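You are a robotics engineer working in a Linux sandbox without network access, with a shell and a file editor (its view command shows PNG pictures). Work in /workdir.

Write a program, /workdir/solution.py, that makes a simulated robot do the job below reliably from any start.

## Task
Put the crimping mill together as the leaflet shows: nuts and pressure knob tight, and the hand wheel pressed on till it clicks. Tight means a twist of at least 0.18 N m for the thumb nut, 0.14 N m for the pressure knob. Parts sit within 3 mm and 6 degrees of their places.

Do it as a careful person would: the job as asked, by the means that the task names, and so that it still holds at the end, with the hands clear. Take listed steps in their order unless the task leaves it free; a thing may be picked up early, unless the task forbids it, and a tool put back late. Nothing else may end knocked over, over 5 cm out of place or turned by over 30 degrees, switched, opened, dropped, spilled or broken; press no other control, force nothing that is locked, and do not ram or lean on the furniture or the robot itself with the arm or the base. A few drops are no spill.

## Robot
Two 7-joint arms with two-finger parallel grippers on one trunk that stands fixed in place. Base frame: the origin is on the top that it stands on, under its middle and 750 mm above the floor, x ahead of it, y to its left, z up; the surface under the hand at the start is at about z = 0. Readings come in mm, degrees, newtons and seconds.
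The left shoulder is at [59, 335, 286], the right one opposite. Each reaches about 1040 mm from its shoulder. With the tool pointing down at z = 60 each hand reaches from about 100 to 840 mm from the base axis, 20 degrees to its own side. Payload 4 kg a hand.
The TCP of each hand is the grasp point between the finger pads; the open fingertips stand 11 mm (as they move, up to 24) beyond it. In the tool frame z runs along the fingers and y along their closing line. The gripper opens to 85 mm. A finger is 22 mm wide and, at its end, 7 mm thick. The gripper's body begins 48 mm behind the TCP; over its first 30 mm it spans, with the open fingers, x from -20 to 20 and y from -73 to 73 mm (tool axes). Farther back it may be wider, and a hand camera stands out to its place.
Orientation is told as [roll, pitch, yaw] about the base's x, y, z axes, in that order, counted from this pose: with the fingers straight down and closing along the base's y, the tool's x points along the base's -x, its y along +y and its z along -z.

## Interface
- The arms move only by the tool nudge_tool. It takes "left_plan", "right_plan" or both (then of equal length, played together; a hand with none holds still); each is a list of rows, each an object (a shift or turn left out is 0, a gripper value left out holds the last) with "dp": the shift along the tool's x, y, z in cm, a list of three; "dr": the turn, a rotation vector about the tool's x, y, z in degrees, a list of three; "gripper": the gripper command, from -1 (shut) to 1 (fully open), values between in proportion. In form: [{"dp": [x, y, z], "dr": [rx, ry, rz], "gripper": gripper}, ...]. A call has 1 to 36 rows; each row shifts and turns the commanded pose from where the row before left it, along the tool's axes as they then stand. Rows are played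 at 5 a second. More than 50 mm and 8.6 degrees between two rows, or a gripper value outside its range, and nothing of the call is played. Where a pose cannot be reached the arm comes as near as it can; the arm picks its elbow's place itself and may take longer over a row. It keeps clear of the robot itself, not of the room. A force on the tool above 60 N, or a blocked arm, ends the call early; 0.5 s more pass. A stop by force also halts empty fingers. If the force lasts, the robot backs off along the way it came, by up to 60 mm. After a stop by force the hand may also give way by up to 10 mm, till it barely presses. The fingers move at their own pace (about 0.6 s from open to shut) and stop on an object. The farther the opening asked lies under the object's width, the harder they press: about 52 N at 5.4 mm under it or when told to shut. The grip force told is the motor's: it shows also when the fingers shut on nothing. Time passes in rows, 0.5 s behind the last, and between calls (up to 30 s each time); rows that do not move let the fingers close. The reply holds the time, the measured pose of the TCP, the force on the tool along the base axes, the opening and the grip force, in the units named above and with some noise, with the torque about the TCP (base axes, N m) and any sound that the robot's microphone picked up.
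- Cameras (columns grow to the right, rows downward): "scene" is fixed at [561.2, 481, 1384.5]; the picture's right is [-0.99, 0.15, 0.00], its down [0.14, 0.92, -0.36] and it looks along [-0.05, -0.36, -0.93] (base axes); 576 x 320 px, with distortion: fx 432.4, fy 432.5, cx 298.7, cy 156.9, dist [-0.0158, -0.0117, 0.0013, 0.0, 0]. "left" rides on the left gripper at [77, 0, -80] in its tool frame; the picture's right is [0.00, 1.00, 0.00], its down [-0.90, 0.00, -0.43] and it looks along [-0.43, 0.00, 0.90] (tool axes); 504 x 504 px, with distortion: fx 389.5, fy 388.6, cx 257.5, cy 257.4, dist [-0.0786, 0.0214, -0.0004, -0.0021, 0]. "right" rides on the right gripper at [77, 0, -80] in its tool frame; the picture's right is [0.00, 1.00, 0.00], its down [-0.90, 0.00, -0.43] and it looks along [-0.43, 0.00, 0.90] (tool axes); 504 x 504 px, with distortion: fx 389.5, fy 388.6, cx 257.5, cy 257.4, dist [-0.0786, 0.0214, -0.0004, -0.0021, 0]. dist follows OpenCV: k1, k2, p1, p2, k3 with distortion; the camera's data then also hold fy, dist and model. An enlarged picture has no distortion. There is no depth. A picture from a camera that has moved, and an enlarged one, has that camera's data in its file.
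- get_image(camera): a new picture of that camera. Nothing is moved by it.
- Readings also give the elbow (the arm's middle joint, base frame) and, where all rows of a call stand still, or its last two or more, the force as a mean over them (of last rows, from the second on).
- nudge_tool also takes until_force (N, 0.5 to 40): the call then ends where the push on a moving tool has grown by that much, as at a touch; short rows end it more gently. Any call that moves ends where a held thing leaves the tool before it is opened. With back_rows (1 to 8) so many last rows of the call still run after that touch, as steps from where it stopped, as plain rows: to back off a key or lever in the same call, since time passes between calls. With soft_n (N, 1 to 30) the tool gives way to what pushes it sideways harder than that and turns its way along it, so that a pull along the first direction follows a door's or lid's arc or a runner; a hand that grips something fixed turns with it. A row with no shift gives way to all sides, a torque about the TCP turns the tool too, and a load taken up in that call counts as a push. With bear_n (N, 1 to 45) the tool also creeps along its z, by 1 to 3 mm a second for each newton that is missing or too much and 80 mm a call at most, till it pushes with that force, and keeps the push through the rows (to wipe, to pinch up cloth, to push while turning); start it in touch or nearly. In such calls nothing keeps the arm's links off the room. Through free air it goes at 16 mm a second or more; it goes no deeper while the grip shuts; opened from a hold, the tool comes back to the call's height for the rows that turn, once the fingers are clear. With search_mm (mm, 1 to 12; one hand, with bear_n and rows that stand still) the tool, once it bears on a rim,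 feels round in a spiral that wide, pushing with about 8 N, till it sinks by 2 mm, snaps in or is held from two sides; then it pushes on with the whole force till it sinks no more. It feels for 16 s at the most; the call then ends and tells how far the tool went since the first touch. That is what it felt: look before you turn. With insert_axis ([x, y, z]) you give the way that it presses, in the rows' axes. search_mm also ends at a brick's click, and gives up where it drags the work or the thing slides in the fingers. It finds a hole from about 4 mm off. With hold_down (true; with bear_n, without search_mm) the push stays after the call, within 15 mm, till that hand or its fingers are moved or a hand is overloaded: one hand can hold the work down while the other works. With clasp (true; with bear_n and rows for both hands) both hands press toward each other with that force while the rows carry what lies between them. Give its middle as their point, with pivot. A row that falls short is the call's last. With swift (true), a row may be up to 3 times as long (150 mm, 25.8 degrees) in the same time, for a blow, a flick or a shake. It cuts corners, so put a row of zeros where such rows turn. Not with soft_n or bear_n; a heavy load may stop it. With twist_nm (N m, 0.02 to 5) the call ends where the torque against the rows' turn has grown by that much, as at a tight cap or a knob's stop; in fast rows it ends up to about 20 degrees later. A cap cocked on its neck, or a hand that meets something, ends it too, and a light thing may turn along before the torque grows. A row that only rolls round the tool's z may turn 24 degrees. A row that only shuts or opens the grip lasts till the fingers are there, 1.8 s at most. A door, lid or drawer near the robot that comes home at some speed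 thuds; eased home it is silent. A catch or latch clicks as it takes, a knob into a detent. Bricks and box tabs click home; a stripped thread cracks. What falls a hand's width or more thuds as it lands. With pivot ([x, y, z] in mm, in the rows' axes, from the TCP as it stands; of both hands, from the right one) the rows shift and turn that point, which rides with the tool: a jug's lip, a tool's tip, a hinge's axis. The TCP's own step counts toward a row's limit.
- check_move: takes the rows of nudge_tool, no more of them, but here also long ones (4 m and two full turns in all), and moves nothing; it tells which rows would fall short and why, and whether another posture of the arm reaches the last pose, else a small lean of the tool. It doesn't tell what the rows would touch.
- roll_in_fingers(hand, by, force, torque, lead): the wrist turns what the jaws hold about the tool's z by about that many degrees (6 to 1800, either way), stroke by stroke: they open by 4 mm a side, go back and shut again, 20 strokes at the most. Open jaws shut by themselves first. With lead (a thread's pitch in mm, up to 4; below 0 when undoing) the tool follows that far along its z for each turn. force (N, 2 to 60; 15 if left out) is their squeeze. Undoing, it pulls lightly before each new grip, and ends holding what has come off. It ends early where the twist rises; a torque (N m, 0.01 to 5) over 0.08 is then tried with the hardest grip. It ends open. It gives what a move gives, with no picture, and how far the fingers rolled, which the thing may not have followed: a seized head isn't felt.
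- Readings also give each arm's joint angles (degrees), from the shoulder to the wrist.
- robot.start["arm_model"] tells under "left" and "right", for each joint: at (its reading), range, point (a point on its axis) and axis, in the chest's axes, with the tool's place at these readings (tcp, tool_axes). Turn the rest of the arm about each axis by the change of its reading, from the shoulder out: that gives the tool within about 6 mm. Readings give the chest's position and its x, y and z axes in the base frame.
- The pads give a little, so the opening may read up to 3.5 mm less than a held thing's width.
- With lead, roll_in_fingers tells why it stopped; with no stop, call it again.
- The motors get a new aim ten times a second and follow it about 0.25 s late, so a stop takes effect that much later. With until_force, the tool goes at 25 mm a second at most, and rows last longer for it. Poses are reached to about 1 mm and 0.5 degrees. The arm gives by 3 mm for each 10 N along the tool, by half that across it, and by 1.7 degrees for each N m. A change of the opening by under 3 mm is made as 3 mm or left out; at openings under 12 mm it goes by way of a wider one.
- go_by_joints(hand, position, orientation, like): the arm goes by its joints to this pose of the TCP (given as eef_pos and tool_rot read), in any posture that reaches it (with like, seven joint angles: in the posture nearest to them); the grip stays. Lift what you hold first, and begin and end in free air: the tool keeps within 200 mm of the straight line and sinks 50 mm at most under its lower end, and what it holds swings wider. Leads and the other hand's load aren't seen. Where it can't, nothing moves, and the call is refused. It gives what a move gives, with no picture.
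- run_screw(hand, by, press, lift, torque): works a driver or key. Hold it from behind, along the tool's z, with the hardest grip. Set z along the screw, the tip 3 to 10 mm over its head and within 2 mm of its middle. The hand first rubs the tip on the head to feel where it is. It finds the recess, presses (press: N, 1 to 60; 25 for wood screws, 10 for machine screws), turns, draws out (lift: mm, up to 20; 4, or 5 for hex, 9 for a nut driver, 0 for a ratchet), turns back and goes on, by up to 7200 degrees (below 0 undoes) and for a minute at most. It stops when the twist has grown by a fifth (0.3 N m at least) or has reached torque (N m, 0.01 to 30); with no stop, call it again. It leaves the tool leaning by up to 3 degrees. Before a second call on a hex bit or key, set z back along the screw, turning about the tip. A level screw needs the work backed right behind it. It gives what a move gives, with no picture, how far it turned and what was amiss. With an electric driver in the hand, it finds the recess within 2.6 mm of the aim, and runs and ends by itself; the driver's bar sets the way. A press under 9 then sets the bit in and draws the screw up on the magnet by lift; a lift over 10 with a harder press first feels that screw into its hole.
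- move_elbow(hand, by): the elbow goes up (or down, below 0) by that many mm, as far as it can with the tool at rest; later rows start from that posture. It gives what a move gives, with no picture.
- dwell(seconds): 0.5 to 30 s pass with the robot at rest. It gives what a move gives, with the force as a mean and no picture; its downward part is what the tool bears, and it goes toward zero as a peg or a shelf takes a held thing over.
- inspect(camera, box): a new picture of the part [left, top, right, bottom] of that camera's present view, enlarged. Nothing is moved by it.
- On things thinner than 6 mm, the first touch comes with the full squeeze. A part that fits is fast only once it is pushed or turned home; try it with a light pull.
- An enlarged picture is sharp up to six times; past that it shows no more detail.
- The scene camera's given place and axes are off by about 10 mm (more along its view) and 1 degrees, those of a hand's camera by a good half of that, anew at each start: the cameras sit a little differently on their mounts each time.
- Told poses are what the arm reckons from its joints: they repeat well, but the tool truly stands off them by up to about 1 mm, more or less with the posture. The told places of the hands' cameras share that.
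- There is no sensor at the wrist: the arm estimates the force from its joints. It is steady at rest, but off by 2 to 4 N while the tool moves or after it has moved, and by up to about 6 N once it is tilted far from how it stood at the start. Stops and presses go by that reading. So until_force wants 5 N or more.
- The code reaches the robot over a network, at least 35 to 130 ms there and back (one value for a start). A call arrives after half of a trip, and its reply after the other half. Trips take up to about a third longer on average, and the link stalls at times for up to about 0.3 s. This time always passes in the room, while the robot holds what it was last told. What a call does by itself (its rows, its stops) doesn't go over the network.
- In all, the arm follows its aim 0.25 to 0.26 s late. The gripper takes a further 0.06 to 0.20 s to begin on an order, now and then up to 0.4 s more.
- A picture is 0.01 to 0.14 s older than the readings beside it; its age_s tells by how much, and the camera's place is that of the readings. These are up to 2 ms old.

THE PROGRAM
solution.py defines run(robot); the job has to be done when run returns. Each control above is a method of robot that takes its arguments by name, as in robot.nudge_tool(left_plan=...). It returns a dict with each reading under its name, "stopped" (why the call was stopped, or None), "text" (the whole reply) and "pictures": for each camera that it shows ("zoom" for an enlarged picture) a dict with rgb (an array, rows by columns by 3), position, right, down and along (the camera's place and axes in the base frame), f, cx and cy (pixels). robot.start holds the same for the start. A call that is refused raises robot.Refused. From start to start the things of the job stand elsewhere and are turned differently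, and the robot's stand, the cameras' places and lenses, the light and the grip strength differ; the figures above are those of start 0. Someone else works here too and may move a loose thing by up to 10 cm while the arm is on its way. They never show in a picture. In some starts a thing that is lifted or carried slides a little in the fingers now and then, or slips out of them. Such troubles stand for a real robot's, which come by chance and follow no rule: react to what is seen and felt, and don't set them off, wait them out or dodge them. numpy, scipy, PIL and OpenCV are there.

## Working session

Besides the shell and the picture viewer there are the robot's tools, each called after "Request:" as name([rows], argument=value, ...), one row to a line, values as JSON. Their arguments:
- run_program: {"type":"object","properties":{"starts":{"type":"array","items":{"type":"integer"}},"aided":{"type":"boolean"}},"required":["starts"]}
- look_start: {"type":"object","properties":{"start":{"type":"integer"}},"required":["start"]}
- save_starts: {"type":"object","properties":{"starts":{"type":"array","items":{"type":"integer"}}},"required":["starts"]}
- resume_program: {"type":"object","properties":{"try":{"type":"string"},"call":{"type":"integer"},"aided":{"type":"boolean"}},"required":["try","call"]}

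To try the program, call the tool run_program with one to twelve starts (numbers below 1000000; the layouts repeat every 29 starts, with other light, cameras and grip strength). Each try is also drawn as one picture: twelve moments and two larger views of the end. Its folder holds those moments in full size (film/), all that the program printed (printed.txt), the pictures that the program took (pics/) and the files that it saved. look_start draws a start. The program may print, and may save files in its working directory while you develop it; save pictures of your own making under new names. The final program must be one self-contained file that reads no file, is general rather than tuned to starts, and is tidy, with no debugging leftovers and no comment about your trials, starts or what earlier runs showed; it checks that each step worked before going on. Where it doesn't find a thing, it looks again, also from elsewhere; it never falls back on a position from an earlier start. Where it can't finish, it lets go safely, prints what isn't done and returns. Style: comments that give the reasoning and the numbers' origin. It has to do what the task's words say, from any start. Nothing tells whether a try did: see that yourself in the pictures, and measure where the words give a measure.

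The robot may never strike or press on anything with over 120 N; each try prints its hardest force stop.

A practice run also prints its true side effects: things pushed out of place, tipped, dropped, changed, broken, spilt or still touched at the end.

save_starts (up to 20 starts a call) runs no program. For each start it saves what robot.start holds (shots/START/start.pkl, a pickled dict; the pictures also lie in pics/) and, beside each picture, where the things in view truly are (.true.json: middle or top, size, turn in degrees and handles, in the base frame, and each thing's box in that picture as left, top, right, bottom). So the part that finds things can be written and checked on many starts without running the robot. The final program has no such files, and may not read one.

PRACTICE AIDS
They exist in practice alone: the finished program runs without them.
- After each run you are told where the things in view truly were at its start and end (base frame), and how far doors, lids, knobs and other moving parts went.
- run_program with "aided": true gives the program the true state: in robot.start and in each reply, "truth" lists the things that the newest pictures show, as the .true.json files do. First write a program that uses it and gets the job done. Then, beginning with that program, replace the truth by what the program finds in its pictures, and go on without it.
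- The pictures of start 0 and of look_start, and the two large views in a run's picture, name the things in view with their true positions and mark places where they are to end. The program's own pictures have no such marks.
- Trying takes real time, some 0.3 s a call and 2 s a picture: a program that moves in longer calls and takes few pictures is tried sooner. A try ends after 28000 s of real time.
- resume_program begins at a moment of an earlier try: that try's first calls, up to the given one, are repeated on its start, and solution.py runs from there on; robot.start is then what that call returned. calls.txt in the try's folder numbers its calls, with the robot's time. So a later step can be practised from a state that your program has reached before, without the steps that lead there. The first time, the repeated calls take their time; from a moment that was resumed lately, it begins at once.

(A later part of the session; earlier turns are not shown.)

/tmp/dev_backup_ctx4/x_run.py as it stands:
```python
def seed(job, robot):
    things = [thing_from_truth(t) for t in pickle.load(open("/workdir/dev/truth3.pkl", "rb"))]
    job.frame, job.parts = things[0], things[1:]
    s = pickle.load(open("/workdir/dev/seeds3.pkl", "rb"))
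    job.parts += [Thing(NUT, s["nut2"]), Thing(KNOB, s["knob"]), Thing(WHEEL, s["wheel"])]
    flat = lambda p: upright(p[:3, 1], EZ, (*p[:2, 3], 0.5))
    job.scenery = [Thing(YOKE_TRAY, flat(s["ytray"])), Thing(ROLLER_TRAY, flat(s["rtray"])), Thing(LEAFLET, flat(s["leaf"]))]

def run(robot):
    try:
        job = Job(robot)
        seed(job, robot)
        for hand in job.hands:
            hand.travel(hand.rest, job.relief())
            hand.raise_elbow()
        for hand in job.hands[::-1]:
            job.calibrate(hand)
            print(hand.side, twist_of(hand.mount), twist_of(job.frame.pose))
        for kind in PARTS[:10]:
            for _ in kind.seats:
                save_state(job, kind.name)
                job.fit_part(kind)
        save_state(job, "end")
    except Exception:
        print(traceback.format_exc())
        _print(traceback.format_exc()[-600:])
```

```bash
cd /workdir/dev; cat m2_fit.py m3_arm.py
```

```text
# ---------------------------------------------------------------- matching shapes to pictures
class View:
    """An undistorted picture, the pose of its camera (x right, y down, z along) and what blocks its sight."""

    def __init__(self, rgb, focal, centre, camera, blockers=()):
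        self.rgb, self.focal, self.centre = rgb, focal, np.array(centre, float)
        self.camera, self.blockers = camera, list(blockers)
        self.size = np.array(rgb.shape[1::-1])
        # The root lifts the edges within black parts to the strength of those within pale ones.
        self.levels = [cv2.GaussianBlur(16 * np.sqrt(rgb.astype(np.float32) + 10), (0, 0), 0.9)]

    def white(self):
        """The colour of the table: that of the brighter ones among the pixels that have little colour."""
        pixels = self.rgb[::4, ::4].reshape(-1, 3).astype(np.float32)
        order = np.argsort(pixels.min(1) - 0.5 * np.ptp(pixels, axis=1))
        return np.median(pixels[order[-len(order) // 5:]], axis=0) + 1

    def level(self, n):
        while len(self.levels) <= n:
            self.levels.append(cv2.GaussianBlur(self.levels[-1], (0, 0), 0.8 * 2 ** (len(self.levels) - 1) * 1.7))
        return self.levels[n]

    def project(self, points):
        local = carry(inverse(self.camera), points)
        return self.focal * local[..., :2] / np.maximum(local[..., 2:], 1.0) + self.centre

    def ray(self, pixels):
        pixels = np.asarray(pixels, float)
        local = np.concatenate([(pixels - self.centre) / self.focal, np.ones(pixels.shape[:-1] + (1,))], -1)
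        return local @ self.camera[:3, :3].T

    def on_plane(self, pixels, height):
        ray, eye = self.ray(pixels), self.camera[:3, 3]
        return eye + ray * (height - eye[2]) / np.minimum(ray[..., 2:], -1e-3)

    def scale_at(self, point):
        """Pixels for each mm at this point."""
        return self.focal / max(carry(inverse(self.camera), point)[2], 1.0)

    def shows(self, points, others=(), border=4):
        pixels = self.project(points)
        seen = ((pixels > border) & (pixels < self.size - border)).all(1)
        for shape, pose in [*self.blockers, *others]:
            back = inverse(pose)
            seen[seen] = shape.entry(carry(back, self.camera[:3, 3]), carry(back, points[seen]), 0.4) >= 1
        return seen

    def uncovered(self, others):
        """A mask that is 0 where the hand or one of the others shows."""
        mask = np.ones(self.rgb.shape[:2], np.uint8)
        for shape, pose in [*self.blockers, *others]:
            for corners in shape.corners * (not shape.backdrop):
                cv2.fillConvexPoly(mask, cv2.convexHull(np.rint(self.project(carry(pose, corners))).astype(np.int32)), 0)
        return mask

    def edges_of(self, shape, pose, others=()):
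        """The shape's edge points that this view shows (own axes) and the edges' normals in the picture."""
        points, tangents = shape.edges_from(carry(inverse(pose), self.camera[:3, 3]))
        seen = self.shows(carry(pose, points), others)
        points, tangents = points[seen], tangents[seen]
        along = unit(self.project(carry(pose, points + 0.1 * tangents)) - self.project(carry(pose, points)))
        return points, np.c_[-along[:, 1], along[:, 0]]

    def steps_across(self, pixels, normals, reach):
        """The four strongest steps in colour within reach px across each edge point: (offsets, strengths)."""
        level = int(np.clip(np.log2(reach / 6), 0, 3))
        stride, count = 2.0 ** level, int(np.ceil(reach / 2 ** level)) + 2
        offsets = np.arange(-count, count + 1) * stride
        line = pixels[:, None] + offsets[None, :, None] * normals[:, None]
        along = np.c_[normals[:, 1], -normals[:, 0]][:, None] * stride
        profile = sum(cv2.remap(self.level(level), (line + k * along).astype(np.float32), None, cv2.INTER_LINEAR,
                                borderMode=cv2.BORDER_REPLICATE) for k in (-1.5, 0, 1.5)) / 3
        slope = np.linalg.norm(profile[:, 2:] - profile[:, :-2], axis=2) / 2
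        before, here, after = slope[:, :-2], slope[:, 1:-1], slope[:, 2:]
        strength = np.where((here >= before) & (here > after), here, 0)
        place = offsets[2:-2] + stride * np.clip((after - before) / (2 * (2 * here - before - after) + 1e-6), -1, 1)
        best = np.argsort(-strength, axis=1)[:, :4]
        return np.take_along_axis(place, best, 1), np.take_along_axis(strength, best, 1)


FAINT, PLAIN = 1.2, 6.0     # slopes of the lifted picture: what grain gives, and what a plain edge gives at least


class Fit:
    """A pose that was matched; support is the share of the edges in view that lie on a step in colour.

    In it, edges count less than by their number where many run the same way.
    """

    def __init__(self, pose, support=0.0, count=0, information=None):
        self.pose, self.support, self.count, self.information = pose, support, count, information


def fit_edges(shape, pose, views, reach, spread, others=(), expected=None):
    """Moves the shape till its edges lie on the pictures' edges, from within reach mm.

    spread is how far the pose may well lie from the expected one: mm and degrees, in that pose's axes,
    or a 6 x 6 information matrix. A seventh unknown lets the shape swell or shrink by some 0.2 mm, as rounded
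    edges and glare make it seem to; else that would pass for a change of its distance.
    """
    expected = pose if expected is None else expected
    prior = np.eye(7) / 0.2 ** 2
    prior[:6, :6] = spread if np.ndim(spread) == 2 else np.diag(1 / np.square(np.array(spread, float)))
    scales = [view.scale_at(pose[:3, 3]) for view in views]
    reaches = [reach]
    while reaches[-1] * max(scales) > 3:
        reaches.append(reaches[-1] / 2)
    swell = 0.0
    for reach in reaches + reaches[-1:]:
        found = []
        for view, scale in zip(views, scales):
            points, normals = view.edges_of(shape, pose, others)
            if len(points):
                outward = (points - shape.middle) / shape.radius
                pixels, window = view.project(carry(pose, points + swell * outward)), max(reach * scale, 2.5)
                found.append((view, points, outward, normals, pixels, window, *view.steps_across(pixels, normals, window)))
        if not found:
            return Fit(pose)
        for _ in range(3):
            information, pull, agreeing, shares = np.zeros((7, 7)), np.zeros(7), [], []
            for view, points, outward, normals, pixels, window, places, strengths in found:
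                to_camera = inverse(view.camera) @ pose
                local = carry(to_camera, points + swell * outward)
                now = view.focal * local[:, :2] / local[:, 2:] + view.centre
                misses = places - ((now - pixels) * normals).sum(1)[:, None]
                # Steps beyond the plain strength count a little more, so that an outline wins over its shadow.
                sure = np.clip((strengths - FAINT) / (PLAIN - FAINT), 0, 1)
                liking = sure * np.maximum(strengths / PLAIN, 1) ** 0.3 * np.exp(-2 * (misses / window) ** 2)
                pick = np.arange(len(points)), liking.argmax(1)
                miss = misses[pick]
                weight = sure[pick] / (1 + (miss / (0.3 * window)) ** 2) ** 2
                # Neighbouring points share their errors, so each counts as if it were 0.5 windows off.
                weight /= (0.5 * window) ** 2
                push = np.c_[normals, -(normals * local[:, :2]).sum(1) / local[:, 2]] * view.focal / local[:, 2:]
                push = push @ to_camera[:3, :3]
                slopes = np.c_[push, np.cross(points, push) * np.pi / 180, (push * outward).sum(1)]
                information += slopes.T @ (slopes * weight[:, None])
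                pull += slopes.T @ (weight * miss)
                allowed = max(1.2, 0.2 * view.focal / local[:, 2].mean())
                agreeing.append((np.sqrt(sure) * (np.abs(misses) < allowed)).max(1))
                ways = np.rint(np.arctan2(*normals.T) * 6 / np.pi).astype(int) % 6
                shares.append(np.maximum(np.bincount(ways)[ways], 12) ** -0.5)
            step = np.linalg.solve(information + prior, pull - prior @ np.r_[twist_of(inverse(expected) @ pose), swell])
            pose, swell = pose @ small_move(step[:6]), swell + step[6]
    agreeing = np.concatenate(agreeing)
    return Fit(pose, np.average(agreeing, weights=np.concatenate(shares)), len(agreeing), information[:6, :6])


def settle(shape, pose, views, reach, spread, others=(), expected=None, enough=0.8):
    """fit_edges, begun again from beside its result while that helps, since edges side by side pass for one another."""
    expected = pose if expected is None else expected
    best = fit_edges(shape, pose, views, reach, spread, others, expected)
    while best.support < enough:
        tries = [fit_edges(shape, best.pose @ shift(0.75 * reach * side * axis), views, reach, spread, others, expected)
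                 for axis in np.eye(3) for side in SIDES]
        better = max(tries, key=lambda fit: fit.support)
        if better.support < best.support + 0.02:
            break
        best = better
    return best


# ---------------------------------------------------------------- the arms
UPPER_ARM, FOREARM, WRIST = 421.0, 314.4, 309.5     # from the arm model; WRIST is from the wrist's middle to the TCP
FINGERS_DOWN = turn(EY, 180)
NOMINAL_MOUNT = shift(77, 0, -79.7) @ turn(EZ, 90) @ turn(EX, -25.49)
REST_JOINTS = [-36, 20, 0, 85, 0, 75, 0]    # the same for both arms, which are mirrored
ROW_TURN = 7.8      # degrees; a row may turn 8.6, and the first one also makes up for the arm's lag


class Trouble(Exception):
    """A step did not work; the text tells what was seen or felt."""


class Link:
    """The robot and its latest readings."""

    def __init__(self, robot):
        self.robot, self.readings, self.sounds = robot, dict(robot.start), []

    def call(self, control, **arguments):
        try:
            reply = getattr(self.robot, control)(**arguments)
        except self.robot.Refused as refusal:
            raise Trouble(f"{control} was refused: {refusal}") from refusal
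        self.readings.update(reply)
        self.sounds += [reply["heard"]] if reply.get("heard") else []
        return reply


@functools.cache
def pointing_down(*tilts):
    """Turns of the tool: straight down or tilted so much to eight sides, and each of these at all headings."""
    leans = [np.eye(4)] + [turn(turn(EZ, way)[:3, 0], tilt) for tilt in tilts for way in range(0, 360, 45)]
    return np.array([lean @ turn(EZ, yaw) @ FINGERS_DOWN for lean in leans for yaw in range(0, 360, 20)])


def wrist_of(poses):
    return poses[..., :3, 3] - WRIST * poses[..., :3, 2]


def dot(a, b):
    return (a * b).sum(-1)


def tilt_of(poses):
    return np.degrees(np.arccos(np.clip(-poses[..., 2, 2], -1, 1)))


def wrist_roll(poses, forearms):
    """The angle of the last joint: that of the tool's -y from the wrist's bending axis."""
    z, back = poses[..., :3, 2], -poses[..., :3, 1]
    hinge = unit(np.cross(forearms, z))
    return np.degrees(np.arctan2(dot(np.cross(hinge, back), z), dot(hinge, back)))


def beyond(value, easy, most):
    """A cost that is 0 as far as easy, 2 at most, and endless past it."""
    share = (value - easy) / (most - easy)
    return np.where(share > 1, np.inf, 2 * np.maximum(share, 0) ** 2)


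class Hand:
    """One arm with its gripper and its camera."""

    def __init__(self, link, side):
        self.link, self.side, self.outward = link, side, 1 if side == "left" else -1
        points = link.readings["arm_model"][side]["point"]
        self.shoulder = np.add(link.readings["chest position"], (*points[0][:2], points[1][2]))
        self.lens = link.readings["pictures"][side]
        self.mount = np.eye(4)      # by which the camera sits off its told pose
        self.offset = np.zeros(3)   # from the told TCP to the one that follows from the camera's steadier pose
        self.aim = self.pose        # the commanded pose, from which the rows count
        self.load, self.faces = None, None      # the thing in the fingers, and by which faces they hold it
        self.taken = self.load_pose = None      # its pose in the tool's axes: as it was taken, and as last seen
        # At rest the hand stands 36 degrees to its own side, clear of all that the other one does.
        self.rest = shift(self.shoulder + (360, 265 * self.outward, 80)) @ turn(EZ, 180 + 36 * self.outward) @ FINGERS_DOWN

    def reading(self, name):
        return np.array(self.link.readings[f"{self.side}_{name}"], float)

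    @property
    def pose(self):
        pose = shift(self.reading("eef_pos") + self.offset)
        pose[:3, :3] = Rotation.from_euler("xyz", self.reading("tool_rot"), degrees=True).as_matrix()
        return pose @ FINGERS_DOWN

    @property
    def opening(self):
        return float(self.reading("width"))

    def outline(self):
        """Points all over the hand and what it holds, in the tool's axes."""
        points = hand_shape(round(self.opening)).skin
        return np.vstack([points, carry(self.load_pose, self.load.kind.shape.skin)]) if self.load else points

    # -------- reach
    def forearms(self, wrists):
        """The forearm's direction for each place of the wrist, with the elbow on top."""
        line = wrists - self.shoulder
        length = np.clip(np.linalg.norm(line, axis=-1, keepdims=True), 200, UPPER_ARM + FOREARM - 1)
        ahead = unit(line)
        along = (UPPER_ARM ** 2 - FOREARM ** 2 + length ** 2) / (2 * length)
        return unit((length - along) * ahead - np.sqrt(UPPER_ARM ** 2 - along ** 2) * unit(EZ - ahead[..., 2:] * ahead))

    def strain(self, poses):
        """What it costs to hold each pose; endless where a joint is at its end or the other arm is too near."""
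        wrists = wrist_of(poses)
        forearms, z = self.forearms(wrists), poses[..., :3, 2]
        length = np.linalg.norm(wrists - self.shoulder, axis=-1)
        bend = np.degrees(np.arccos(np.clip(dot(forearms, z), -1, 1)))
        elbow_axis = unit(np.cross(EZ, wrists - self.shoulder))
        twist = np.degrees(np.arccos(np.clip(dot(unit(np.cross(forearms, z)), elbow_axis), -1, 1)))
        across = -np.minimum(self.outward * wrists[..., 1], self.outward * poses[..., 1, 3])
        # The elbow's range leaves 245 to 735 mm; the wrist bends by 117 degrees and rolls by 175. A straight wrist
        # is kept away from, since the joints before and behind it then spin.
        return (beyond(length, 670, 728) + beyond(-length, -320, -262) + beyond(bend, 95, 112) + beyond(-bend, -30, -12)
                + beyond(twist, 70, 115) + beyond(np.abs(wrist_roll(poses, forearms)), 125, 166)
                + beyond(across, 150, 340))

    def can_screw(self, poses):
        """Whether the tool points straight down, with room left in the wrist for a thread's first half turn."""
        return (tilt_of(poses) < 2) & (wrist_roll(poses, self.forearms(wrist_of(poses))) < -10)

    def links(self, pose):
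        """Points along the forearm and the wrist, with the tool at this pose."""
        wrist = wrist_of(pose)
        return np.vstack([np.linspace(wrist - FOREARM * self.forearms(wrist), wrist, 8),
                          np.linspace(wrist, wrist + 140 * pose[:3, 2], 4)])

    def way_to(self, goal, relief):
        """Poses from here to the goal, over all that stands between; the wrist rolls the way that its stop leaves open."""
        start = self.aim
        share = np.linspace(0, 1, 81)[:, None]
        wrists = wrist_of(start) + share * (wrist_of(goal) - wrist_of(start))
        line = wrists - self.shoulder
        least = min(290, *np.linalg.norm(line[[0, -1]], axis=1))
        flat = np.maximum(np.linalg.norm(line[:, :2], axis=1), np.sqrt(np.maximum(least ** 2 - line[:, 2] ** 2, 0)))
        wrists[:, :2] = self.shoulder[:2] + unit(line[:, :2]) * flat[:, None]
        z = unit(start[:3, 2] + share * (goal[:3, 2] - start[:3, 2]))
        forearms = self.forearms(wrists)
        true_roll = wrist_roll(start, unit(wrist_of(start) - self.reading("elbow")))
        first = true_roll + wrap(wrist_roll(start, forearms[0]) - true_roll)
        rolls = first + share[:, 0] * (wrist_roll(goal, forearms[-1]) - first)
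        poses = np.array([upright(np.cross(axis, forearm), axis, wrist + WRIST * axis) @ turn(EZ, roll)
                          for wrist, axis, forearm, roll in zip(wrists, z, forearms, rolls)])
        outline = self.outline()
        heights = poses[:, 2, 3] + [max(0, relief.lift(carry(pose, outline), 12) + 12) for pose in poses]
        for _ in range(400):    # pulls the way tight over what it has to clear
            heights[1:-1] = np.maximum(heights[1:-1], (heights[:-2] + heights[2:]) / 2)
        poses[:, 2, 3] = heights
        kept = [poses[0]]
        for pose, following in zip(poses[1:], poses[2:]):
            distance, angle = apart(kept[-1], following)
            if distance > 35 or angle > ROW_TURN:
                kept.append(pose)
        way = [start]
        for pose in (*kept, poses[-1], goal):
            if max(apart(way[-1], pose)) > 0.01:
                way += steps_between(way[-1], pose, 36)
        return way[1:]

    # -------- motion
    def nudge(self, rows, **options):
        return self.link.call("nudge_tool", **{f"{self.side}_plan": rows}, **options)

    def follow(self, poses, **options):
        """Goes through the poses; returns why the robot stopped, or None."""
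        for first in range(0, len(poses), 35):
            part = poses[first:first + 35]
            twists = [twist_of(inverse(a) @ b) for a, b in zip([self.aim, *part], part)]
            reply = self.nudge([{"dp": (t[:3] / 10).tolist(), "dr": t[3:].tolist()} for t in twists] + [{}], **options)
            # The joints stick anywhere within half a mm of their aim, so only what lasts of a miss is made up for.
            distance, angle = apart(part[-1], self.pose)
            trusted = distance < 1.5 and angle < 1 and not reply["stopped"]
            self.aim = part[-1] @ small_move(twist_of(inverse(part[-1]) @ self.pose) / 4) if trusted else self.pose
            if reply["stopped"]:
                return reply["stopped"]
        return None

    def glide(self, goal, stride=20.0, **options):
        """Goes straight to the goal in rows of stride mm at most; returns why the robot stopped, or None."""
        return self.follow(steps_between(self.aim, goal, stride), **options)

    def travel(self, goal, relief):
        """Goes to the goal through free air."""
        for _ in range(3):
            stopped = self.follow(self.way_to(goal, relief))
            if stopped:
                raise Trouble(f"the {self.side} hand was stopped on its way: {stopped}")
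            distance, angle = apart(self.pose, goal)
            if distance < 3 and angle < 1.5:
                return
            self.raise_elbow()
        raise Trouble(f"the {self.side} hand stays {distance:.0f} mm and {angle:.0f} degrees short of its goal")

    def go_home(self, relief):
        """Goes to rest, and there into the posture that strain() reckons with: the shoulder faces the hand."""
        stopped = self.follow(self.way_to(self.rest, relief))
        if stopped:
            raise Trouble(f"the {self.side} hand was stopped on its way to rest: {stopped}")
        if apart(self.pose, self.rest)[0] > 10 or np.abs(self.reading("joint angles") - REST_JOINTS).max() > 60:
            self.link.call("go_by_joints", hand=self.side, position=self.rest[:3, 3].tolist(),
                           orientation=[0, 0, heading(-self.rest[:3, 0])], like=REST_JOINTS)
        self.raise_elbow()

    def push(self, step):
        """Moves the aim by a step (base axes) even though the tool can't follow, and reads the force at rest."""
        return self.nudge([{"dp": (step @ self.aim[:3, :3] / 10).tolist()}, {}, {}])

    def ease(self, way):
        """Takes back what the arm has been strained by, till less than 3 N push the tool this way."""
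        for _ in range(8):
            force = self.reading("wrist_force") @ way
            if force < 3:
                break
            self.push(0.6 * force * way)    # arm and pads together give by 0.6 to 1 mm for each N
        self.aim = self.pose

    def raise_elbow(self):
        self.link.call("move_elbow", hand=self.side, by=300)
        self.aim = self.pose

    def open_to(self, opening):
        self.nudge([{"gripper": float(np.clip(opening / 42.5 - 1, -1, 1))}])

    # -------- sight
    def look(self, point=None, field=None):
        """A picture of all that the camera sees, or enlarged on a field (mm) round a point."""
        size = np.array(self.lens["rgb"].shape[1::-1])
        middle, half = size / 2, size / 2
        if point is not None:
            local = carry(inverse(self.pose @ NOMINAL_MOUNT @ self.mount), point)
            slope = local[:2] / max(local[2], 1)
            bent = 1 + self.lens["dist"][0] * min(slope @ slope, 1)
            half = np.clip(self.lens["f"] * field / 2 / max(local[2], 1), size / 12, size / 2)
            middle = np.clip((self.lens["cx"], self.lens["cy"]) + self.lens["f"] * slope * bent, half, size - half)
        return self.picture(np.r_[middle - half, middle + half])

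    def panorama(self):
        """All that the camera sees at twice the sharpness, joined from four enlarged quarters."""
        size = np.array(self.lens["rgb"].shape[1::-1])
        tiles = [self.picture(np.r_[corner, corner + 0.54 * size]) for corner in 0.46 * size * np.array(list(np.ndindex(2, 2)))]
        focal, whole = 2 * self.lens["f"], tuple(2 * size + 40)
        centre, total, weights = np.array(whole) / 2, 0.0, 1e-6
        for tile in tiles:
            scale = focal / tile.focal
            move = np.c_[scale * np.eye(2), centre - scale * tile.centre]
            fade = np.outer(*(np.minimum(np.arange(n), np.arange(n)[::-1]) for n in tile.size[::-1])).astype(np.float32)
            weight = cv2.warpAffine(fade, move, whole)[..., None] + 1e-3 * cv2.warpAffine(
                np.ones_like(fade), move, whole, borderValue=1e-2)[..., None]
            total += weight * cv2.warpAffine(tile.rgb, move, whole, borderMode=cv2.BORDER_REPLICATE)
            weights += weight
        view = View(np.rint(total / weights).astype(np.uint8), focal, centre, tiles[0].camera, tiles[0].blockers)
        view.told = tiles[0].told
        return view

    def picture(self, box):
        picture = self.link.call("inspect", camera=self.side, box=[int(round(v)) for v in box])["pictures"]["zoom"]
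        told = upright(picture["down"], picture["along"], picture["position"])
        tool = told @ inverse(NOMINAL_MOUNT)
        change = tool[:3, 3] - self.pose[:3, 3]
        self.offset, self.aim = self.offset + change, shift(change) @ self.aim
        view = View(picture["rgb"], picture["f"], (picture["cx"], picture["cy"]), told @ self.mount,
                    [(hand_shape(round(self.opening), False), tool)])
        view.told, view.tool = told, tool
        return view


def steps_between(start, goal, stride):
    twist = twist_of(inverse(start) @ goal)
    count = int(np.ceil(max(np.linalg.norm(twist[:3]) / stride, np.linalg.norm(twist[3:]) / ROW_TURN, 1e-6)))
    return [start @ small_move(twist * (n + 1) / count) for n in range(count)]
```

```bash
cd /workdir/dev; cat m4_plan.py m5_find.py
```

```text
# ---------------------------------------------------------------- planning grips
class Relief:
    """The height of all that stands on the table, in cells of 1 mm."""

    CORNER, SIZE = np.array([-200, -950]), np.array([1400, 1900])

    def __init__(self, things, ground):
        heights = np.full(self.SIZE, ground, np.float32)
        for thing in things:
            (x, y), patch = relief_patch(thing.kind.shape, tuple(thing.pose.round(4).ravel()))
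            part = heights[x:x + patch.shape[0], y:y + patch.shape[1]]
            np.maximum(part, patch, out=part)
        self.grown = {0: heights}

    @classmethod
    def cells(cls, points):
        return np.clip(np.rint(points[..., :2]).astype(int) - cls.CORNER, 0, cls.SIZE - 1)

    def heights(self, points, room=0):
        """The greatest height within room mm of each point."""
        if room not in self.grown:
            self.grown[room] = cv2.dilate(self.grown[0], cv2.getStructuringElement(cv2.MORPH_ELLIPSE, (2 * room + 1,) * 2))
        return self.grown[room][tuple(self.cells(points).T)]

    def lift(self, points, room=0):
        """How far the points have to rise to be clear of everything within room mm; below 0 where they are."""
        return float((self.heights(points, room) - points[:, 2]).max())


@functools.lru_cache(64)
def relief_patch(shape, pose):
    """The heights of a shape at a pose (16 numbers), found by rays from far above, and the first cell of them."""
    pose, far = np.reshape(pose, (4, 4)), 1e6
    cells = Relief.cells(carry(pose, shape.skin))
    low, high = np.maximum(cells.min(0) - 2, 0), np.minimum(cells.max(0) + 3, Relief.SIZE)
    x, y = np.mgrid[low[0]:high[0], low[1]:high[1]]
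    feet, back = np.c_[np.c_[x.ravel(), y.ravel()] + Relief.CORNER, np.zeros(x.size)], inverse(pose)
    entry = shape.entry(carry(back, (*pose[:2, 3], far)), carry(back, feet), 0.0)
    return low, (far * (1 - entry)).reshape(x.shape).astype(np.float32)


APPROACH_SLACK, RELEASE_SLACK = 9, 4    # by how much the fingers stand wider than the part, before and after the grip
TIP_GAP = 0.8                           # between the finger tips and what lies under them
STEEPEST = 56                           # degrees of tilt; beyond, the gripper's body comes down on the table
LEAST_HOLD = 0.2


@functools.cache
def finger_sweep(width, slack):
    """Points all over the hand, both shut on this width and opened by the slack."""
    return np.vstack([hand_shape(round(width + slack)).skin, hand_shape(round(width), False).skin])


def drawn_back(tool, relief, points, spare=0.0):
    """The tool's pose, slid up between its pads till the points are clear but for spare mm; None if they never are."""
    up = unit(EZ - tool[2, 1] * tool[:3, 1])
    for _ in range(3):
        lift = relief.lift(carry(tool, points)) + TIP_GAP - spare
        if lift < 0.05:
            return tool
        tool = shift(up * lift / up[2]) @ tool
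    return None


def cramped(tool, relief, points):
    """A cost for what stands within 4 mm beside the hand."""
    return min(1.5, 0.3 * max(0.0, relief.lift(carry(tool, points), 4)))


def grips_on(kind, pose, relief):
    """All grips on a part that lies at this pose: (faces, the tool's pose in the part's axes, cost)."""
    grips = []
    for faces in kind.faces:
        if abs((pose @ faces.axes)[2, 1]) > 0.65:
            continue
        points = finger_sweep(faces.width, APPROACH_SLACK)
        for angle, flip in itertools.product(range(0, 360, 5), (0, 180)):
            grip = faces.axes @ turn(EY, angle) @ turn(EZ, flip)
            tilt = tilt_of(pose @ grip)
            if tilt > STEEPEST:
                continue
            bite = carry(inverse(grip), faces.patch)[:, 2].max() + 2.5
            tool = drawn_back(pose @ grip @ shift(0, 0, bite - finger_tip(faces.width)), relief, points)
            if tool is not None and faces.hold(inverse(pose) @ tool) >= LEAST_HOLD:
                grips.append((faces, inverse(pose) @ tool, 0.03 * tilt + cramped(tool, relief, points)))
    return grips


class Plan:
    """How a part is moved: by which hand and grip, to which pose, and how far short of that it is let go.

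    seat is that pose in the frame's axes, or None if the part is only set down to be taken afresh.
    """

    def __init__(self, hand, faces, grip, target, seat, drop, cost):
        self.hand, self.faces, self.grip, self.target = hand, faces, grip, target
        self.seat, self.drop, self.cost = seat, drop, cost


def plans_for(kind, pose, grips, targets, hands, relief):
    """Yields ways to bring a part from its pose to one of the targets (pose, seat), roughly the cheapest first.

    hands holds what each hand costs in itself.
    """
    if not grips or not targets:
        return
    seated = targets[0][1] is not None
    held = np.array([grip for _, grip, _ in grips])
    taken, placed = pose @ held, np.array([target for target, _ in targets])[None] @ held[:, None]
    lean = tilt_of(placed)
    fits = np.array([faces.fits or not seated for faces, _, _ in grips])[:, None]
    common = np.array([cost + 4 * (1 - faces.hold(grip)) for faces, grip, cost in grips])[:, None]
    common = np.where(fits & (lean < STEEPEST), common + 0.05 * lean, np.inf)
    above = shift(0, 0, 20 + kind.entry * seated)
    threaded = seated and kind.thread is not None
    costs = np.array([common + extra + 2 * (threaded and ~hand.can_screw(placed))
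                      + 0.002 * apart_in_turn(hand.pose, taken)[:, None]
                      + np.maximum(hand.strain(taken), hand.strain(shift(0, 0, 50) @ taken))[:, None]
                      + np.maximum(hand.strain(placed), hand.strain(above @ placed)) for hand, extra in hands.items()])
    for index in np.argsort(costs, axis=None):
        if not np.isfinite(costs.flat[index]):
            return
        h, g, t = np.unravel_index(index, costs.shape)
        (faces, grip, _), (target, seat) = grips[g], targets[t]
        points, allowed = finger_sweep(faces.width, RELEASE_SLACK), kind.drop * seated
        tool = drawn_back(target @ grip, relief, points, allowed)
        if tool is None:
            continue
        shallower = inverse(target) @ tool
        hold = faces.hold(shallower)
        if hold < LEAST_HOLD or relief.lift(carry(pose @ shallower, finger_sweep(faces.width, APPROACH_SLACK))) > 0:
            continue
        drop = float(np.clip(relief.lift(carry(tool, points)) + TIP_GAP, 0, allowed))
        more = 4 * (faces.hold(grip) - hold) + 0.03 * drop + cramped(shift(0, 0, drop) @ tool, relief, points) * (not seated)
        yield costs.flat[index], Plan(list(hands)[h], faces, shallower, target, seat, drop, costs.flat[index] + more)


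def cheapest(plans):
    """The best of plans that come with a rising lower bound of their cost; None if there is none."""
    best = None
    for bound, plan in plans:
        if best and bound >= best.cost:
            break
        if not best or plan.cost < best.cost:
            best = plan
    return best


# ---------------------------------------------------------------- searching pictures
def between(value, low, high, slack):
    """1 from low to high, falling to 0 within the slack."""
    return np.clip(1 + np.minimum(value - low, high - value) / slack, 0, 1)


def likeness(view, rgb, colour):
    """How well pixels of a view fit a colour, 0 to 1."""
    hue, chroma, light = cv2.split(cv2.cvtColor(rgb.astype(np.float32) / view.white, cv2.COLOR_RGB2HSV))
    hues, chromas, lights = COLOURS[colour]
    fits = between(chroma, *chromas, 0.1) * between(light, *lights, 0.12)
    return fits * between(wrap(hue - np.mean(hues)), -np.ptp(hues) / 2, np.ptp(hues) / 2, 8) if hues else fits


# Hue in degrees, saturation and brightness, as measured in pictures that were scaled to make the table white.
COLOURS = {"crimson": ((332, 350), (0.33, 0.9), (0.2, 2)), "red": ((357, 372), (0.4, 1), (0.3, 2)),
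           "brass": ((36, 56), (0.5, 1), (0.15, 2)), "teal": ((175, 195), (0.18, 0.5), (0.4, 2)),
           "blue": ((200, 225), (0.3, 1), (0.1, 2)), "black": (None, (0, 0.3), (0, 0.48)),
           "pale": (None, (0, 0.08), (0.72, 2)), "steel": (None, (0, 0.12), (0.4, 2)),
           "grey": ((200, 260), (0.04, 0.15), (0.55, 0.88))}
DIRECTIONS = 12   # into so many directions the edges are sorted


class Chart:
    """A view redrawn on a level plane: a layer of edges for each direction, and one for each of some colours."""

    def __init__(self, view, centre, half, height, cell, colours, others):
        self.eye, self.height, self.cell = view.camera[:3, 3], height, cell
        self.corner, size = np.array(centre[:2]) - half, int(2 * half / cell) + 1
        x, y = self.corner[:, None, None] + cell * np.mgrid[:size, :size]
        pixels = view.project(np.dstack([x, y, np.full(x.shape, height)])).astype(np.float32)
        coarse = cell * view.scale_at((*centre[:2], height))
        level = int(np.clip(np.log2(coarse * 1.1), 0, 3))
        flat = cv2.remap(view.level(level), pixels, None, cv2.INTER_LINEAR, borderMode=cv2.BORDER_REPLICATE)
        along_x, along_y = (cv2.Sobel(flat, -1, *order, scale=1 / 8) for order in ((0, 1), (1, 0)))
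        doubled = ((along_x + 1j * along_y) ** 2).sum(2)
        strength, across = np.sqrt(np.abs(doubled)).astype(np.float32), np.angle(doubled) / 2
        step = np.dstack([np.sin(across), np.cos(across)]).astype(np.float32)
        grid = np.dstack(np.mgrid[:size, :size][::-1]).astype(np.float32)
        crest = np.all([strength >= 0.9 * cv2.remap(strength, grid + side * step, None, cv2.INTER_LINEAR) for side in SIDES], 0)
        inside = ((pixels > 2) & (pixels < view.size - 2)).all(2)
        sure = np.sqrt(np.clip((strength - FAINT) / (PLAIN - FAINT), 0, 1)) * crest * inside
        layers = []
        for direction in np.arange(DIRECTIONS) * np.pi / DIRECTIONS:
            edges = (sure * np.maximum(np.cos(2 * (across - direction)), 0) ** 3).astype(np.float32)
            layers.append(np.maximum(edges, 0.7 * cv2.dilate(edges, np.ones((3, 3)))))
        rgb = cv2.remap(view.rgb, pixels, None, cv2.INTER_LINEAR)
        free = inside * cv2.remap(view.uncovered(others), pixels, None, cv2.INTER_NEAREST)
        self.layer_of = {colour: DIRECTIONS + n for n, colour in enumerate(colours)}
        self.layers = (255 * np.array(layers + [likeness(view, rgb, colour) * free for colour in colours])).astype(np.uint8)

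    def cells(self, points):
        """Where points of the room show on the chart, in cells."""
        on_plane = self.eye + (points - self.eye) * (self.height - self.eye[2]) / (points[:, 2:] - self.eye[2])
        return (on_plane[:, :2] - self.corner) / self.cell

    def tinted_near(self, place, cells):
        low, high = (np.clip((place - self.corner) / self.cell + side * cells, 0, None).astype(int) for side in SIDES)
        return (self.layers[DIRECTIONS:, low[0]:high[0], low[1]:high[1]] > 128).sum((1, 2)).min() > 20

    def scores(self, kind, pose, reach):
        """How well a thing matches at each shift of up to reach cells from the pose."""
        eye = carry(inverse(pose), self.eye)
        points, tangents, _ = kind.shape.sketch(eye)
        cells = self.cells(carry(pose, points))
        along = self.cells(carry(pose, points + tangents)) - cells
        directions = np.rint(np.arctan2(along[:, 0], -along[:, 1]) * DIRECTIONS / np.pi).astype(int) % DIRECTIONS
        windows = np.lib.stride_tricks.sliding_window_view(self.layers, (2 * reach + 1,) * 2, axis=(1, 2))

        def mean(layers, cells):
            x, y = np.clip(np.rint(cells).astype(int) - reach, 0, windows.shape[1] - 1).T
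            return windows[layers, x, y].sum(0, np.uint16) / (255 * len(cells))

        tints = [mean(self.layer_of[colour], self.cells(carry(pose, patch))) for colour, patch in kind.patches(eye)]
        return mean(directions, cells) * np.prod(0.2 + 0.8 * np.array(tints), axis=0) ** (1 / len(tints))


def search(view, kind, rests, centre, reach, count=1, allowed=None, others=()):
    """The best poses of a thing whose middle lies within reach mm of the centre: [(score, pose)].

    rests are the ways that it may lie, as poses over the origin; each is tried at all headings.
    """
    if not rests:
        return []
    cell = max(1.0, kind.radius / 40)
    height = np.mean([carry(rest, kind.middle)[2] for rest in rests])
    chart = Chart(view, centre, reach + 1.8 * kind.radius + 10, height, cell, {kind.colour, *["black"] * any(kind.black)}, others)
    # A template holds only as far as the parallax of the thing's height stays within a cell or two.
    span = min(reach, 2 * cell * (chart.eye[2] - height) / max(height, 15))
    steps = np.linspace(-1, 1, 2 * int(np.ceil(reach / span)) + 1)[1::2] * reach
    span = int(np.ceil(reach / len(steps) / cell))
    found = []
    for x, y in itertools.product(centre[0] + steps, centre[1] + steps):
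        if not chart.tinted_near((x, y), span + kind.radius / cell):
            continue
        for rest in rests:
            period = kind.period(rest)
            for yaw in np.linspace(0, period, max(1, int(np.radians(period) * kind.radius / (2.5 * cell))), endpoint=False):
                pose = shift(x, y, 0) @ turn(EZ, yaw) @ rest
                if allowed and not allowed(pose):
                    continue
                scores = chart.scores(kind, pose, span)
                best = np.unravel_index(scores.argmax(), scores.shape)
                found.append((scores[best], shift(*(np.array(best) - span) * cell, 0) @ pose))
    kept = []
    for score, pose in sorted(found, key=lambda entry: -entry[0]):
        if all(kind.unlike(pose, other) for _, other in kept):
            kept.append((score, pose))
            if len(kept) == count:
                break
    return kept


def recognise(views, kind, rests, centre, reach, spread, allowed=None, others=()):
    """The best Fit of a large thing near the centre, from the two likeliest poses in the first view."""
    return max((settle(kind.shape, pose, views, max(3, kind.radius / 20), spread, others)
                for _, pose in search(views[0], kind, rests, centre, reach, 2, allowed, others)),
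               key=lambda fit: fit.support, default=Fit(shift(*centre[:2], 0)))


def merit(fit, kind, views, others, whole=True):
    """How surely a fit shows this kind of thing, 0 to 1: by its edges, its colours, and whether it is in view as a whole."""
    tints, in_view = {}, []
    for view in views:
        for colour, patch in kind.patches(carry(inverse(fit.pose), view.camera[:3, 3])):
            points = carry(fit.pose, patch)
            seen = view.shows(points, others)
            in_view += list(seen)
            if seen.any():
                x, y = view.project(points[seen]).astype(int).T
                tints.setdefault(colour, []).extend(likeness(view, view.rgb[y, x][None], colour)[0])
    tint = min((np.mean(shares) for shares in tints.values()), default=0)
    return fit.support * min(1.0, 0.4 + tint) * min(1.0, 0.4 + np.mean(in_view) + (not whole))


def read_part(views, kind, place, floor, others, known=()):
    """How a part lies that shows within 8 mm of the place, on a floor of this height: (merit, pose).

    known are further poses that it may have.
    """
    resting = [shift(0, 0, floor) @ rest for rest in kind.rests] + kind.stored
    # A small part may lie tipped on a tray's rim, by up to 30 degrees.
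    tipped = [kind.laid(turn(turn(EZ, way)[:3, 0], 24) @ rest, 4) for rest in kind.rests for way in range(0, 360, 45)
              if kind.radius < 25]
    found = [(0.0, None)]
    for view in views:
        likely = search(view, kind, resting, place, 8, 3, None, others)
        likely += search(view, kind, resting[:1], place, 8, 1, None, others)
        level = [(start, (4, 4, 0.7, 0.7, 0.7, 6), 1.0) for _, start in likely]
        likely = likely[:2] + search(view, kind, tipped, place, 8, 3, None, others)
        free = [(start, (4, 4, 4, 6, 6, 6), 0.95) for start in (*known, *(pose for _, pose in likely))]
        for start, spread, odds in level + free:
            prior = information_about(inverse(start) @ shift(carry(start, kind.middle)), spread)
            fit = fit_edges(kind.shape, start, views, max(3, kind.radius / 20), prior, others)
            # An underside has fewer edges to miss, so it needs better support to be believed.
            found.append((merit(fit, kind, views, others) * odds * (1 if kind.tilt(fit.pose) < 37 else 0.92), fit.pose))
    return max(found, key=lambda entry: entry[0])


def likely_places(views, kind, centre, reach, others):
    """Up to three places within reach mm of the centre where the views seem to show such a part."""
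    rests = [shift(0, 0, 3) @ rest for rest in kind.rests] + kind.stored
    found = []
    for view in views:
        starts = []
        for _, pose in search(view, kind, rests, centre, reach, 40, None, others):
            if len(starts) < 6 and all(np.linalg.norm(pose[:3, 3] - other[:3, 3]) > 15 for other in starts):
                starts.append(pose)
        fits = [fit_edges(kind.shape, start, views, max(3, kind.radius / 20), (4, 4, 4, 6, 6, 6), others) for start in starts]
        found += [(merit(fit, kind, views, others), carry(fit.pose, kind.middle)) for fit in fits]
    places = []
    for _, middle in sorted(found, key=lambda entry: -entry[0]):
        if len(places) < 3 and all(np.linalg.norm(middle - place) > 10 for place in places):
            places.append(middle)
    return places


def marks_in(views):
    """The places in the room of the marks that both views show."""
    found = [cv2.SIFT_create(contrastThreshold=0.02).detectAndCompute(cv2.cvtColor(view.rgb, cv2.COLOR_RGB2GRAY), None)
             for view in views]
    pairs = cv2.BFMatcher(crossCheck=True).match(found[0][1], found[1][1]) if all(len(marks) for marks, _ in found) else []
    if not pairs:
        return np.zeros((0, 3))
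    a = unit(views[0].ray([found[0][0][pair.queryIdx].pt for pair in pairs]))
    b = unit(views[1].ray([found[1][0][pair.trainIdx].pt for pair in pairs]))
    base, square = views[1].camera[:3, 3] - views[0].camera[:3, 3], np.cross(a, b)
    points = views[0].camera[:3, 3] + a * (dot(np.cross(base, b), square) / (dot(square, square) + 1e-9))[:, None]
    return points[np.abs(unit(square) @ base) < 3]


def leaflet_in(views):
    """The leaflet's pose from the printed marks that lie in a plane of its lean, or None if they are too few."""
    points = marks_in(views)
    points = points[(points[:, 2] > 8) & (points[:, 2] < TALLEST)]
    most, best = 25, None
    for yaw in range(360):
        local = carry(turn(EZ, -yaw), points)
        foot = local[:, 1] - local[:, 2] / np.tan(np.radians(LEAFLET_LEAN))
        agree = np.abs(foot - foot[:, None]) < 4
        if agree.sum(1).max(initial=0) > most:
            on = agree[agree.sum(1).argmax()]
            most, best = on.sum(), turn(EZ, yaw) @ shift(np.percentile(local[on, 0], (1, 99)).mean(), foot[on].mean(), 0)
    return best
```

```bash
cd /workdir/dev; cat m6_room.py m9_run.py x_run.py
```

```text
# ---------------------------------------------------------------- what is known of the room
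SURE = 0.57     # the merit from which a part counts as seen: parts get 0.62 and more, what only looks like one 0.54
LEVEL = [np.eye(4)]
# What lies in and round each tray. The first of them lies on the fixtures in the tray's +y half.
CONTENTS = {ROLLER_TRAY: (UPPER, LOWER, GUIDE, LOW, TOP, MIDDLE), YOKE_TRAY: (YOKE, DELIVERY, FEED, BAR, WHEEL, KNOB, NUT)}


class Room:
    """The two hands and all that they have seen."""

    def __init__(self, robot):
        self.link = Link(robot)
        self.hands = [Hand(self.link, side) for side in ("left", "right")]
        self.stand, self.frame, self.leaflet = Thing(STAND, np.eye(4)), None, None
        self.trays, self.parts = [], []
        self.last_seen = {}     # for a kind of which one went missing, where that was

    def standing(self, *without):
        """All things that no hand holds, but for these."""
        held = [hand.load for hand in self.hands]
        return [thing for thing in (self.stand, self.frame, self.leaflet, *self.trays, *self.parts)
                if thing and thing not in held and thing not in without]

    def relief(self, *without):
        return Relief(self.standing(*without), self.frame.pose[2, 3] if self.leaflet else TALLEST)

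    def around(self, thing, pose=None):
        """The shapes and poses of what stands near enough to hide some of a thing."""
        middle = carry(thing.pose if pose is None else pose, thing.kind.middle)
        near = [(other.kind.shape, other.pose) for other in self.standing(thing)
                if np.linalg.norm(other.middle - middle) < other.kind.radius + thing.kind.radius + 30]
        return near + [(hand.load.kind.shape, hand.pose @ hand.load_pose) for hand in self.hands
                       if hand.load and hand.load is not thing]

    def floor_at(self, point):
        in_tray = any((np.abs(carry(inverse(tray.pose), point)[:2]) < TRAY_HALF).all() for tray in self.trays)
        return self.frame.pose[2, 3] + TRAY_FLOOR * in_tray

    def loose(self, kind):
        return [thing for thing in self.parts if thing.kind is kind and thing.seat is None]

    def forget(self, thing):
        self.parts.remove(thing)
        self.last_seen[thing.kind] = thing.middle

    def move_frame(self, pose):
        self.frame.pose = pose
        for thing in self.parts:
            if thing.seat is not None:
                thing.pose = pose @ thing.seat

    # -------- where the hands go
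    def other(self, hand):
        return self.hands[1 - self.hands.index(hand)]

    def hand_for(self, point):
        return min(self.hands, key=lambda hand: np.linalg.norm(hand.shoulder - point))

    def make_way_for(self, hand):
        idle = self.other(hand)
        if apart(idle.pose, idle.rest)[0] > 20:
            idle.go_home(self.relief())

    def viewpoints(self, hand, point, distances):
        """Poses of the tool, within easy reach, that have the point in the middle of the picture: (poses, costs)."""
        poses = np.array([shift(point - carry(pose @ NOMINAL_MOUNT, distance * EZ)) @ pose
                          for distance in distances for pose in pointing_down(15, 30)])
        costs, relief, outline = hand.strain(poses), self.relief(), hand.outline()[::3]
        usable = [n for n in np.flatnonzero(costs < 2) if relief.lift(carry(poses[n], outline), 12) < -15]
        return poses[usable], costs[usable]

    def go_over(self, hand, point, distance, sight=-EZ, unlike=None):
        """Aims the camera at a point, as nearly along the sight as the arm allows, but from beside an unlike view."""
        self.make_way_for(hand)
        poses, costs = self.viewpoints(hand, point, (distance, distance + 50))
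        if not len(poses):
            raise Trouble(f"the {hand.side} camera can't be aimed at {np.round(point)}")
        sights = (poses @ NOMINAL_MOUNT)[:, :3, 2]
        costs = costs + 12 * (1 - sights @ unit(sight)) + 0.004 * apart_in_turn(hand.pose, poses)
        if unlike:
            costs += 8 * np.maximum(0.45 - np.linalg.norm(sights - unlike.camera[:3, 2], axis=1), 0)
        hand.travel(poses[costs.argmin()], self.relief())

    def views_over(self, place):
        """Two sharp views, 25 degrees apart, of all within 250 mm of a place on the table."""
        hand = self.hand_for(place)
        self.go_over(hand, place, 420)
        first = hand.panorama()
        self.go_over(hand, place, 420, unlike=first)
        return [first, hand.panorama()]

    # -------- the frame, and the cameras by it
    def likely_frame_places(self):
        if self.frame:
            yield self.frame.pose[:3, 3]
        for hand in self.hands:
            hand.go_home(self.relief())
        picture = self.link.call("get_image", camera="scene")["pictures"]["scene"]
        scene = View(picture["rgb"], picture["f"], (picture["cx"], picture["cy"]),
                     upright(picture["down"], picture["along"], picture["position"]))
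        # The frame has to stand where both hands reach it.
        yield from (pose[:3, 3] for _, pose in search(scene, FRAME, LEVEL, (500, 0), 400, 3))
        yield from np.array(list(itertools.product((550, 350), (0, -220, 220), (0,))), float)

    def find_frame(self):
        for place in self.likely_frame_places():
            hand = next((hand for hand in self.hands if hand.load), self.hand_for(place))
            self.go_over(hand, place, 420)
            views = [hand.look()]
            if self.frame and self.sight_frame(views):
                return
            fit = recognise(views, FRAME, LEVEL, place, 130, (10, 10, 10, 2, 2, 10))
            if fit.support > 0.4:
                self.frame = self.frame or Thing(FRAME, fit.pose)
                # The frame is the same when turned by half, but the parts on it keep their sides.
                before = self.frame.pose
                self.move_frame(min((levelled(fit.pose) @ twin for twin in FRAME.twins), key=lambda pose: apart(pose, before)[1]))
                if self.sight_frame(views):
                    return
                self.move_frame(before)
        raise Trouble("the frame isn't seen anywhere")

    def sight_frame(self, views):
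        """Takes the frame's pose afresh from these pictures; False if they show that it isn't where it stood."""
        fit = settle(FRAME.shape, self.frame.pose, views, 4, (3, 3, 1, 0.1, 0.1, 2), self.around(self.frame),
                     levelled(self.frame.pose), enough=0.6)
        if fit.support > 0.5:
            self.move_frame(fit.pose)
        return fit.support > 0.5 or fit.count < 40

    def calibrate(self, hand, distance, count):
        """Finds how the camera truly sits on the hand: seen from all sides, the frame must stand at one place."""
        self.make_way_for(hand)
        poses, costs = self.viewpoints(hand, self.frame.middle, (distance,))
        steep = (poses @ NOMINAL_MOUNT)[:, 2, 2] < -0.65
        poses, costs, chosen = poses[steep], costs[steep], []
        if len(poses) < count:
            raise Trouble(f"the {hand.side} camera can't be brought over the frame")
        for _ in range(count):      # each one as unlike the others as can be, in its turn and in its tilt
            unlike = [0.15 * apart_in_turn(pose, poses) + 57 * np.linalg.norm(poses[:, 2, :3] - pose[2, :3], axis=1)
                      for pose in chosen]
            chosen.append(poses[np.argmax(np.min(unlike, axis=0, initial=90) - 8 * costs)])
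        views = []
        for goal in sorted(chosen, key=lambda pose: hand.outward * -wrist_roll(pose, hand.forearms(wrist_of(pose)))):
            hand.travel(goal, self.relief())
            views.append(hand.look(self.frame.middle, 270))
        for reach in (40, 10, 5):
            self.fit_mount(hand, views, reach)

    def fit_mount(self, hand, views, reach):
        """Brings the camera's mount and the frame's pose into line with views that are off by reach mm at most."""
        known = self.frame.pose
        heights = [shift(0, 0, known[2, 3] + z * reach / 3) for z in (-1, 0, 1)]
        fits = [recognise([view], FRAME, heights, known[:3, 3], reach, (10, 10, 10, 2, 2, 3),
                          lambda pose: apart(pose, known)[1] < 25) for view in views]
        good = [(view, fit) for view, fit in zip(views, fits) if fit.support > max(0.4, 0.7 * max(f.support for f in fits))]
        if len(good) < 3:
            raise Trouble(f"the {hand.side} camera shows the frame in only {len(good)} pictures")
        # Beside what the picture leaves open, the arm's told pose is off by about 0.3 mm and 0.1 degrees.
        weights = [np.linalg.cholesky(np.linalg.inv(np.linalg.inv(fit.information) + np.diag([0.09] * 3 + [0.01] * 3))).T
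                   for _, fit in good]
        sights = [(view.told, inverse(view.camera) @ fit.pose) for view, fit in good]

        def misses(x):
            mount, back = small_move(x[:6]), inverse(known @ small_move(x[6:]))
            each = [weight @ twist_of(back @ told @ mount @ seen) for weight, (told, seen) in zip(weights, sights)]
            return np.concatenate([*each, x[:6] / (6, 6, 6, 0.6, 0.6, 0.6)])

        found = least_squares(misses, np.r_[twist_of(hand.mount), np.zeros(6)], loss="soft_l1", f_scale=2).x
        hand.mount = small_move(found[:6])
        self.move_frame(levelled(known @ small_move(found[6:])))
        for view in views:
            view.camera = view.told @ hand.mount

    # -------- leaflet, trays and parts
    def find_leaflet(self, hand):
        """The leaflet is what the hands could knock over. It faces the frame, so it is sought from over the frame."""
        centre = self.frame.pose[:3, 3]
        for turned in (0, 55, -55, 110, -110, 180):
            way = turn(EZ, heading(-centre) + turned)[:3, 0]
            point = centre + 280 * way + 120 * EZ
            for _ in range(3):
                views = self.stereo_views(hand, point, 0.4 * way - EZ)
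                pose = leaflet_in(views) if views else None
                if pose is None:
                    break
                # Its ends are known only if all of it was in view.
                way, aimed, point = pose[:3, 1], point, carry(pose, LEAFLET.middle)
                if np.linalg.norm(point - aimed) < 70:
                    self.leaflet = Thing(LEAFLET, settle(LEAFLET.shape, pose, views, 8, (8, 3, 1, 0.2, 0.2, 1)).pose)
                    return
        raise Trouble("the leaflet isn't seen, so the hands can't go down safely")

    def stereo_views(self, hand, point, sight):
        """Two views of a point, from places 90 mm apart with the camera turned alike; none if it is out of reach."""
        if not len(self.viewpoints(hand, point, (520, 570))[0]):
            return []
        self.go_over(hand, point, 520, sight)
        first = hand.panorama()
        beside = np.array([shift(90 * turn(EZ, way)[:3, 0]) @ hand.aim for way in range(0, 360, 45)])
        hand.travel(beside[np.argmin(hand.strain(beside) + np.abs((beside - hand.aim)[:, :3, 3] @ sight) / 40)], self.relief())
        return [first, hand.panorama()]

    def find_trays(self):
        """Looks all round the frame, first to its two sides along the leaflet, and lists what lies in each tray."""
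        for way in (0, 180, 315, 225, 270):
            place = self.frame.pose[:3, 3] + 300 * (self.leaflet.pose @ turn(EZ, way))[:3, 0]
            if len(self.trays) == 2 or any(np.linalg.norm(tray.middle - place) < 200 for tray in self.trays):
                continue
            hand, spread = self.hand_for(place), (10, 10, 2, 0.3, 0.3, 5)
            self.go_over(hand, place, 420)
            fit = recognise([hand.look()], BARE_TRAY, LEVEL, place, 130, spread)
            if fit.support > 0.4:
                views = self.views_over(fit.pose[:3, 3])
                fit = recognise(views, BARE_TRAY, LEVEL, fit.pose[:3, 3], 40, spread)
                if fit.support > 0.6:
                    self.list_contents(Thing(BARE_TRAY, levelled(fit.pose)), views)

    def list_contents(self, tray, views):
        self.trays.append(tray)
        for kind, (first, *others) in CONTENTS.items():
            found = self.pick_out(views, first, tray.middle)
            if found:
                tray.kind = kind
                tray.pose = tray.pose @ turn(EZ, 180 * (carry(inverse(tray.pose), found[0].middle)[1] < 0))
                for other in others:
                    self.pick_out(views, other, tray.middle)
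                return

    def pick_out(self, views, kind, centre):
        """Adds the missing parts of a kind that the views show within 250 mm of the centre, and returns them."""
        others = [(thing.kind.shape, thing.pose) for thing in self.standing(*self.trays)]
        missing, found = len(kind.seats) - sum(thing.kind is kind for thing in self.parts), []
        places = likely_places(views, kind, centre, 250, others) if missing else []
        for score, pose in sorted((read_part(views, kind, place, self.floor_at(place), others) for place in places),
                                  key=lambda entry: -entry[0]):
            if score > SURE and len(found) < missing and all(
                    np.linalg.norm(carry(pose, kind.middle) - thing.middle) > min(kind.radius, thing.kind.radius, 20)
                    for thing in self.parts):
                found.append(Thing(kind, pose))
                self.parts.append(found[-1])
        return found

    def seek(self, kind):
        """Looks for a missing part: where it was last seen, in the trays, round the frame, and then farther out."""
        trays = [tray.middle for tray in sorted(self.trays, key=lambda tray: kind not in CONTENTS.get(tray.kind, ()))]
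        centres = [*trays[:1], self.frame.pose[:3, 3], *trays[1:]]
        ring = [centre + 260 * turn(EZ, way)[:3, 0] for centre in centres for way in range(0, 360, 60)]
        looked = []
        for place in (*self.last_seen.get(kind, np.zeros(0)).reshape(-1, 3) * (1, 1, 0), *centres, *ring):
            if all(np.linalg.norm(place - other) > 120 for other in looked) and len(
                    self.viewpoints(self.hand_for(place), place, (420, 470))[0]):
                looked.append(place)
                if self.pick_out(self.views_over(place), kind, place):
                    return
        raise Trouble(f"no {kind.name} is seen anywhere")

    def survey(self):
        self.find_frame()
        hand = self.hand_for(self.frame.middle)
        if not self.leaflet:
            self.calibrate(hand, 400, 4)
            self.find_leaflet(hand)
        for hand in (hand, self.other(hand)):
            self.calibrate(hand, 280, 6)
        self.find_trays()


def run(robot):
    job = Job(robot)
    for step in (job.assemble, job.withdraw):
        try:
            step()
        except (Trouble, ArithmeticError, ValueError, cv2.error) as trouble:
            print(f"Stopped: {trouble}.")
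    missing = [kind.name for kind in PARTS for _ in job.free_seats(kind)]
    print(f"Not fitted: {', '.join(missing)}." if missing else "The mill is put together.")
def run(robot):
    job = Job(robot)
    guarded(job, (job.assemble, job.withdraw))
```

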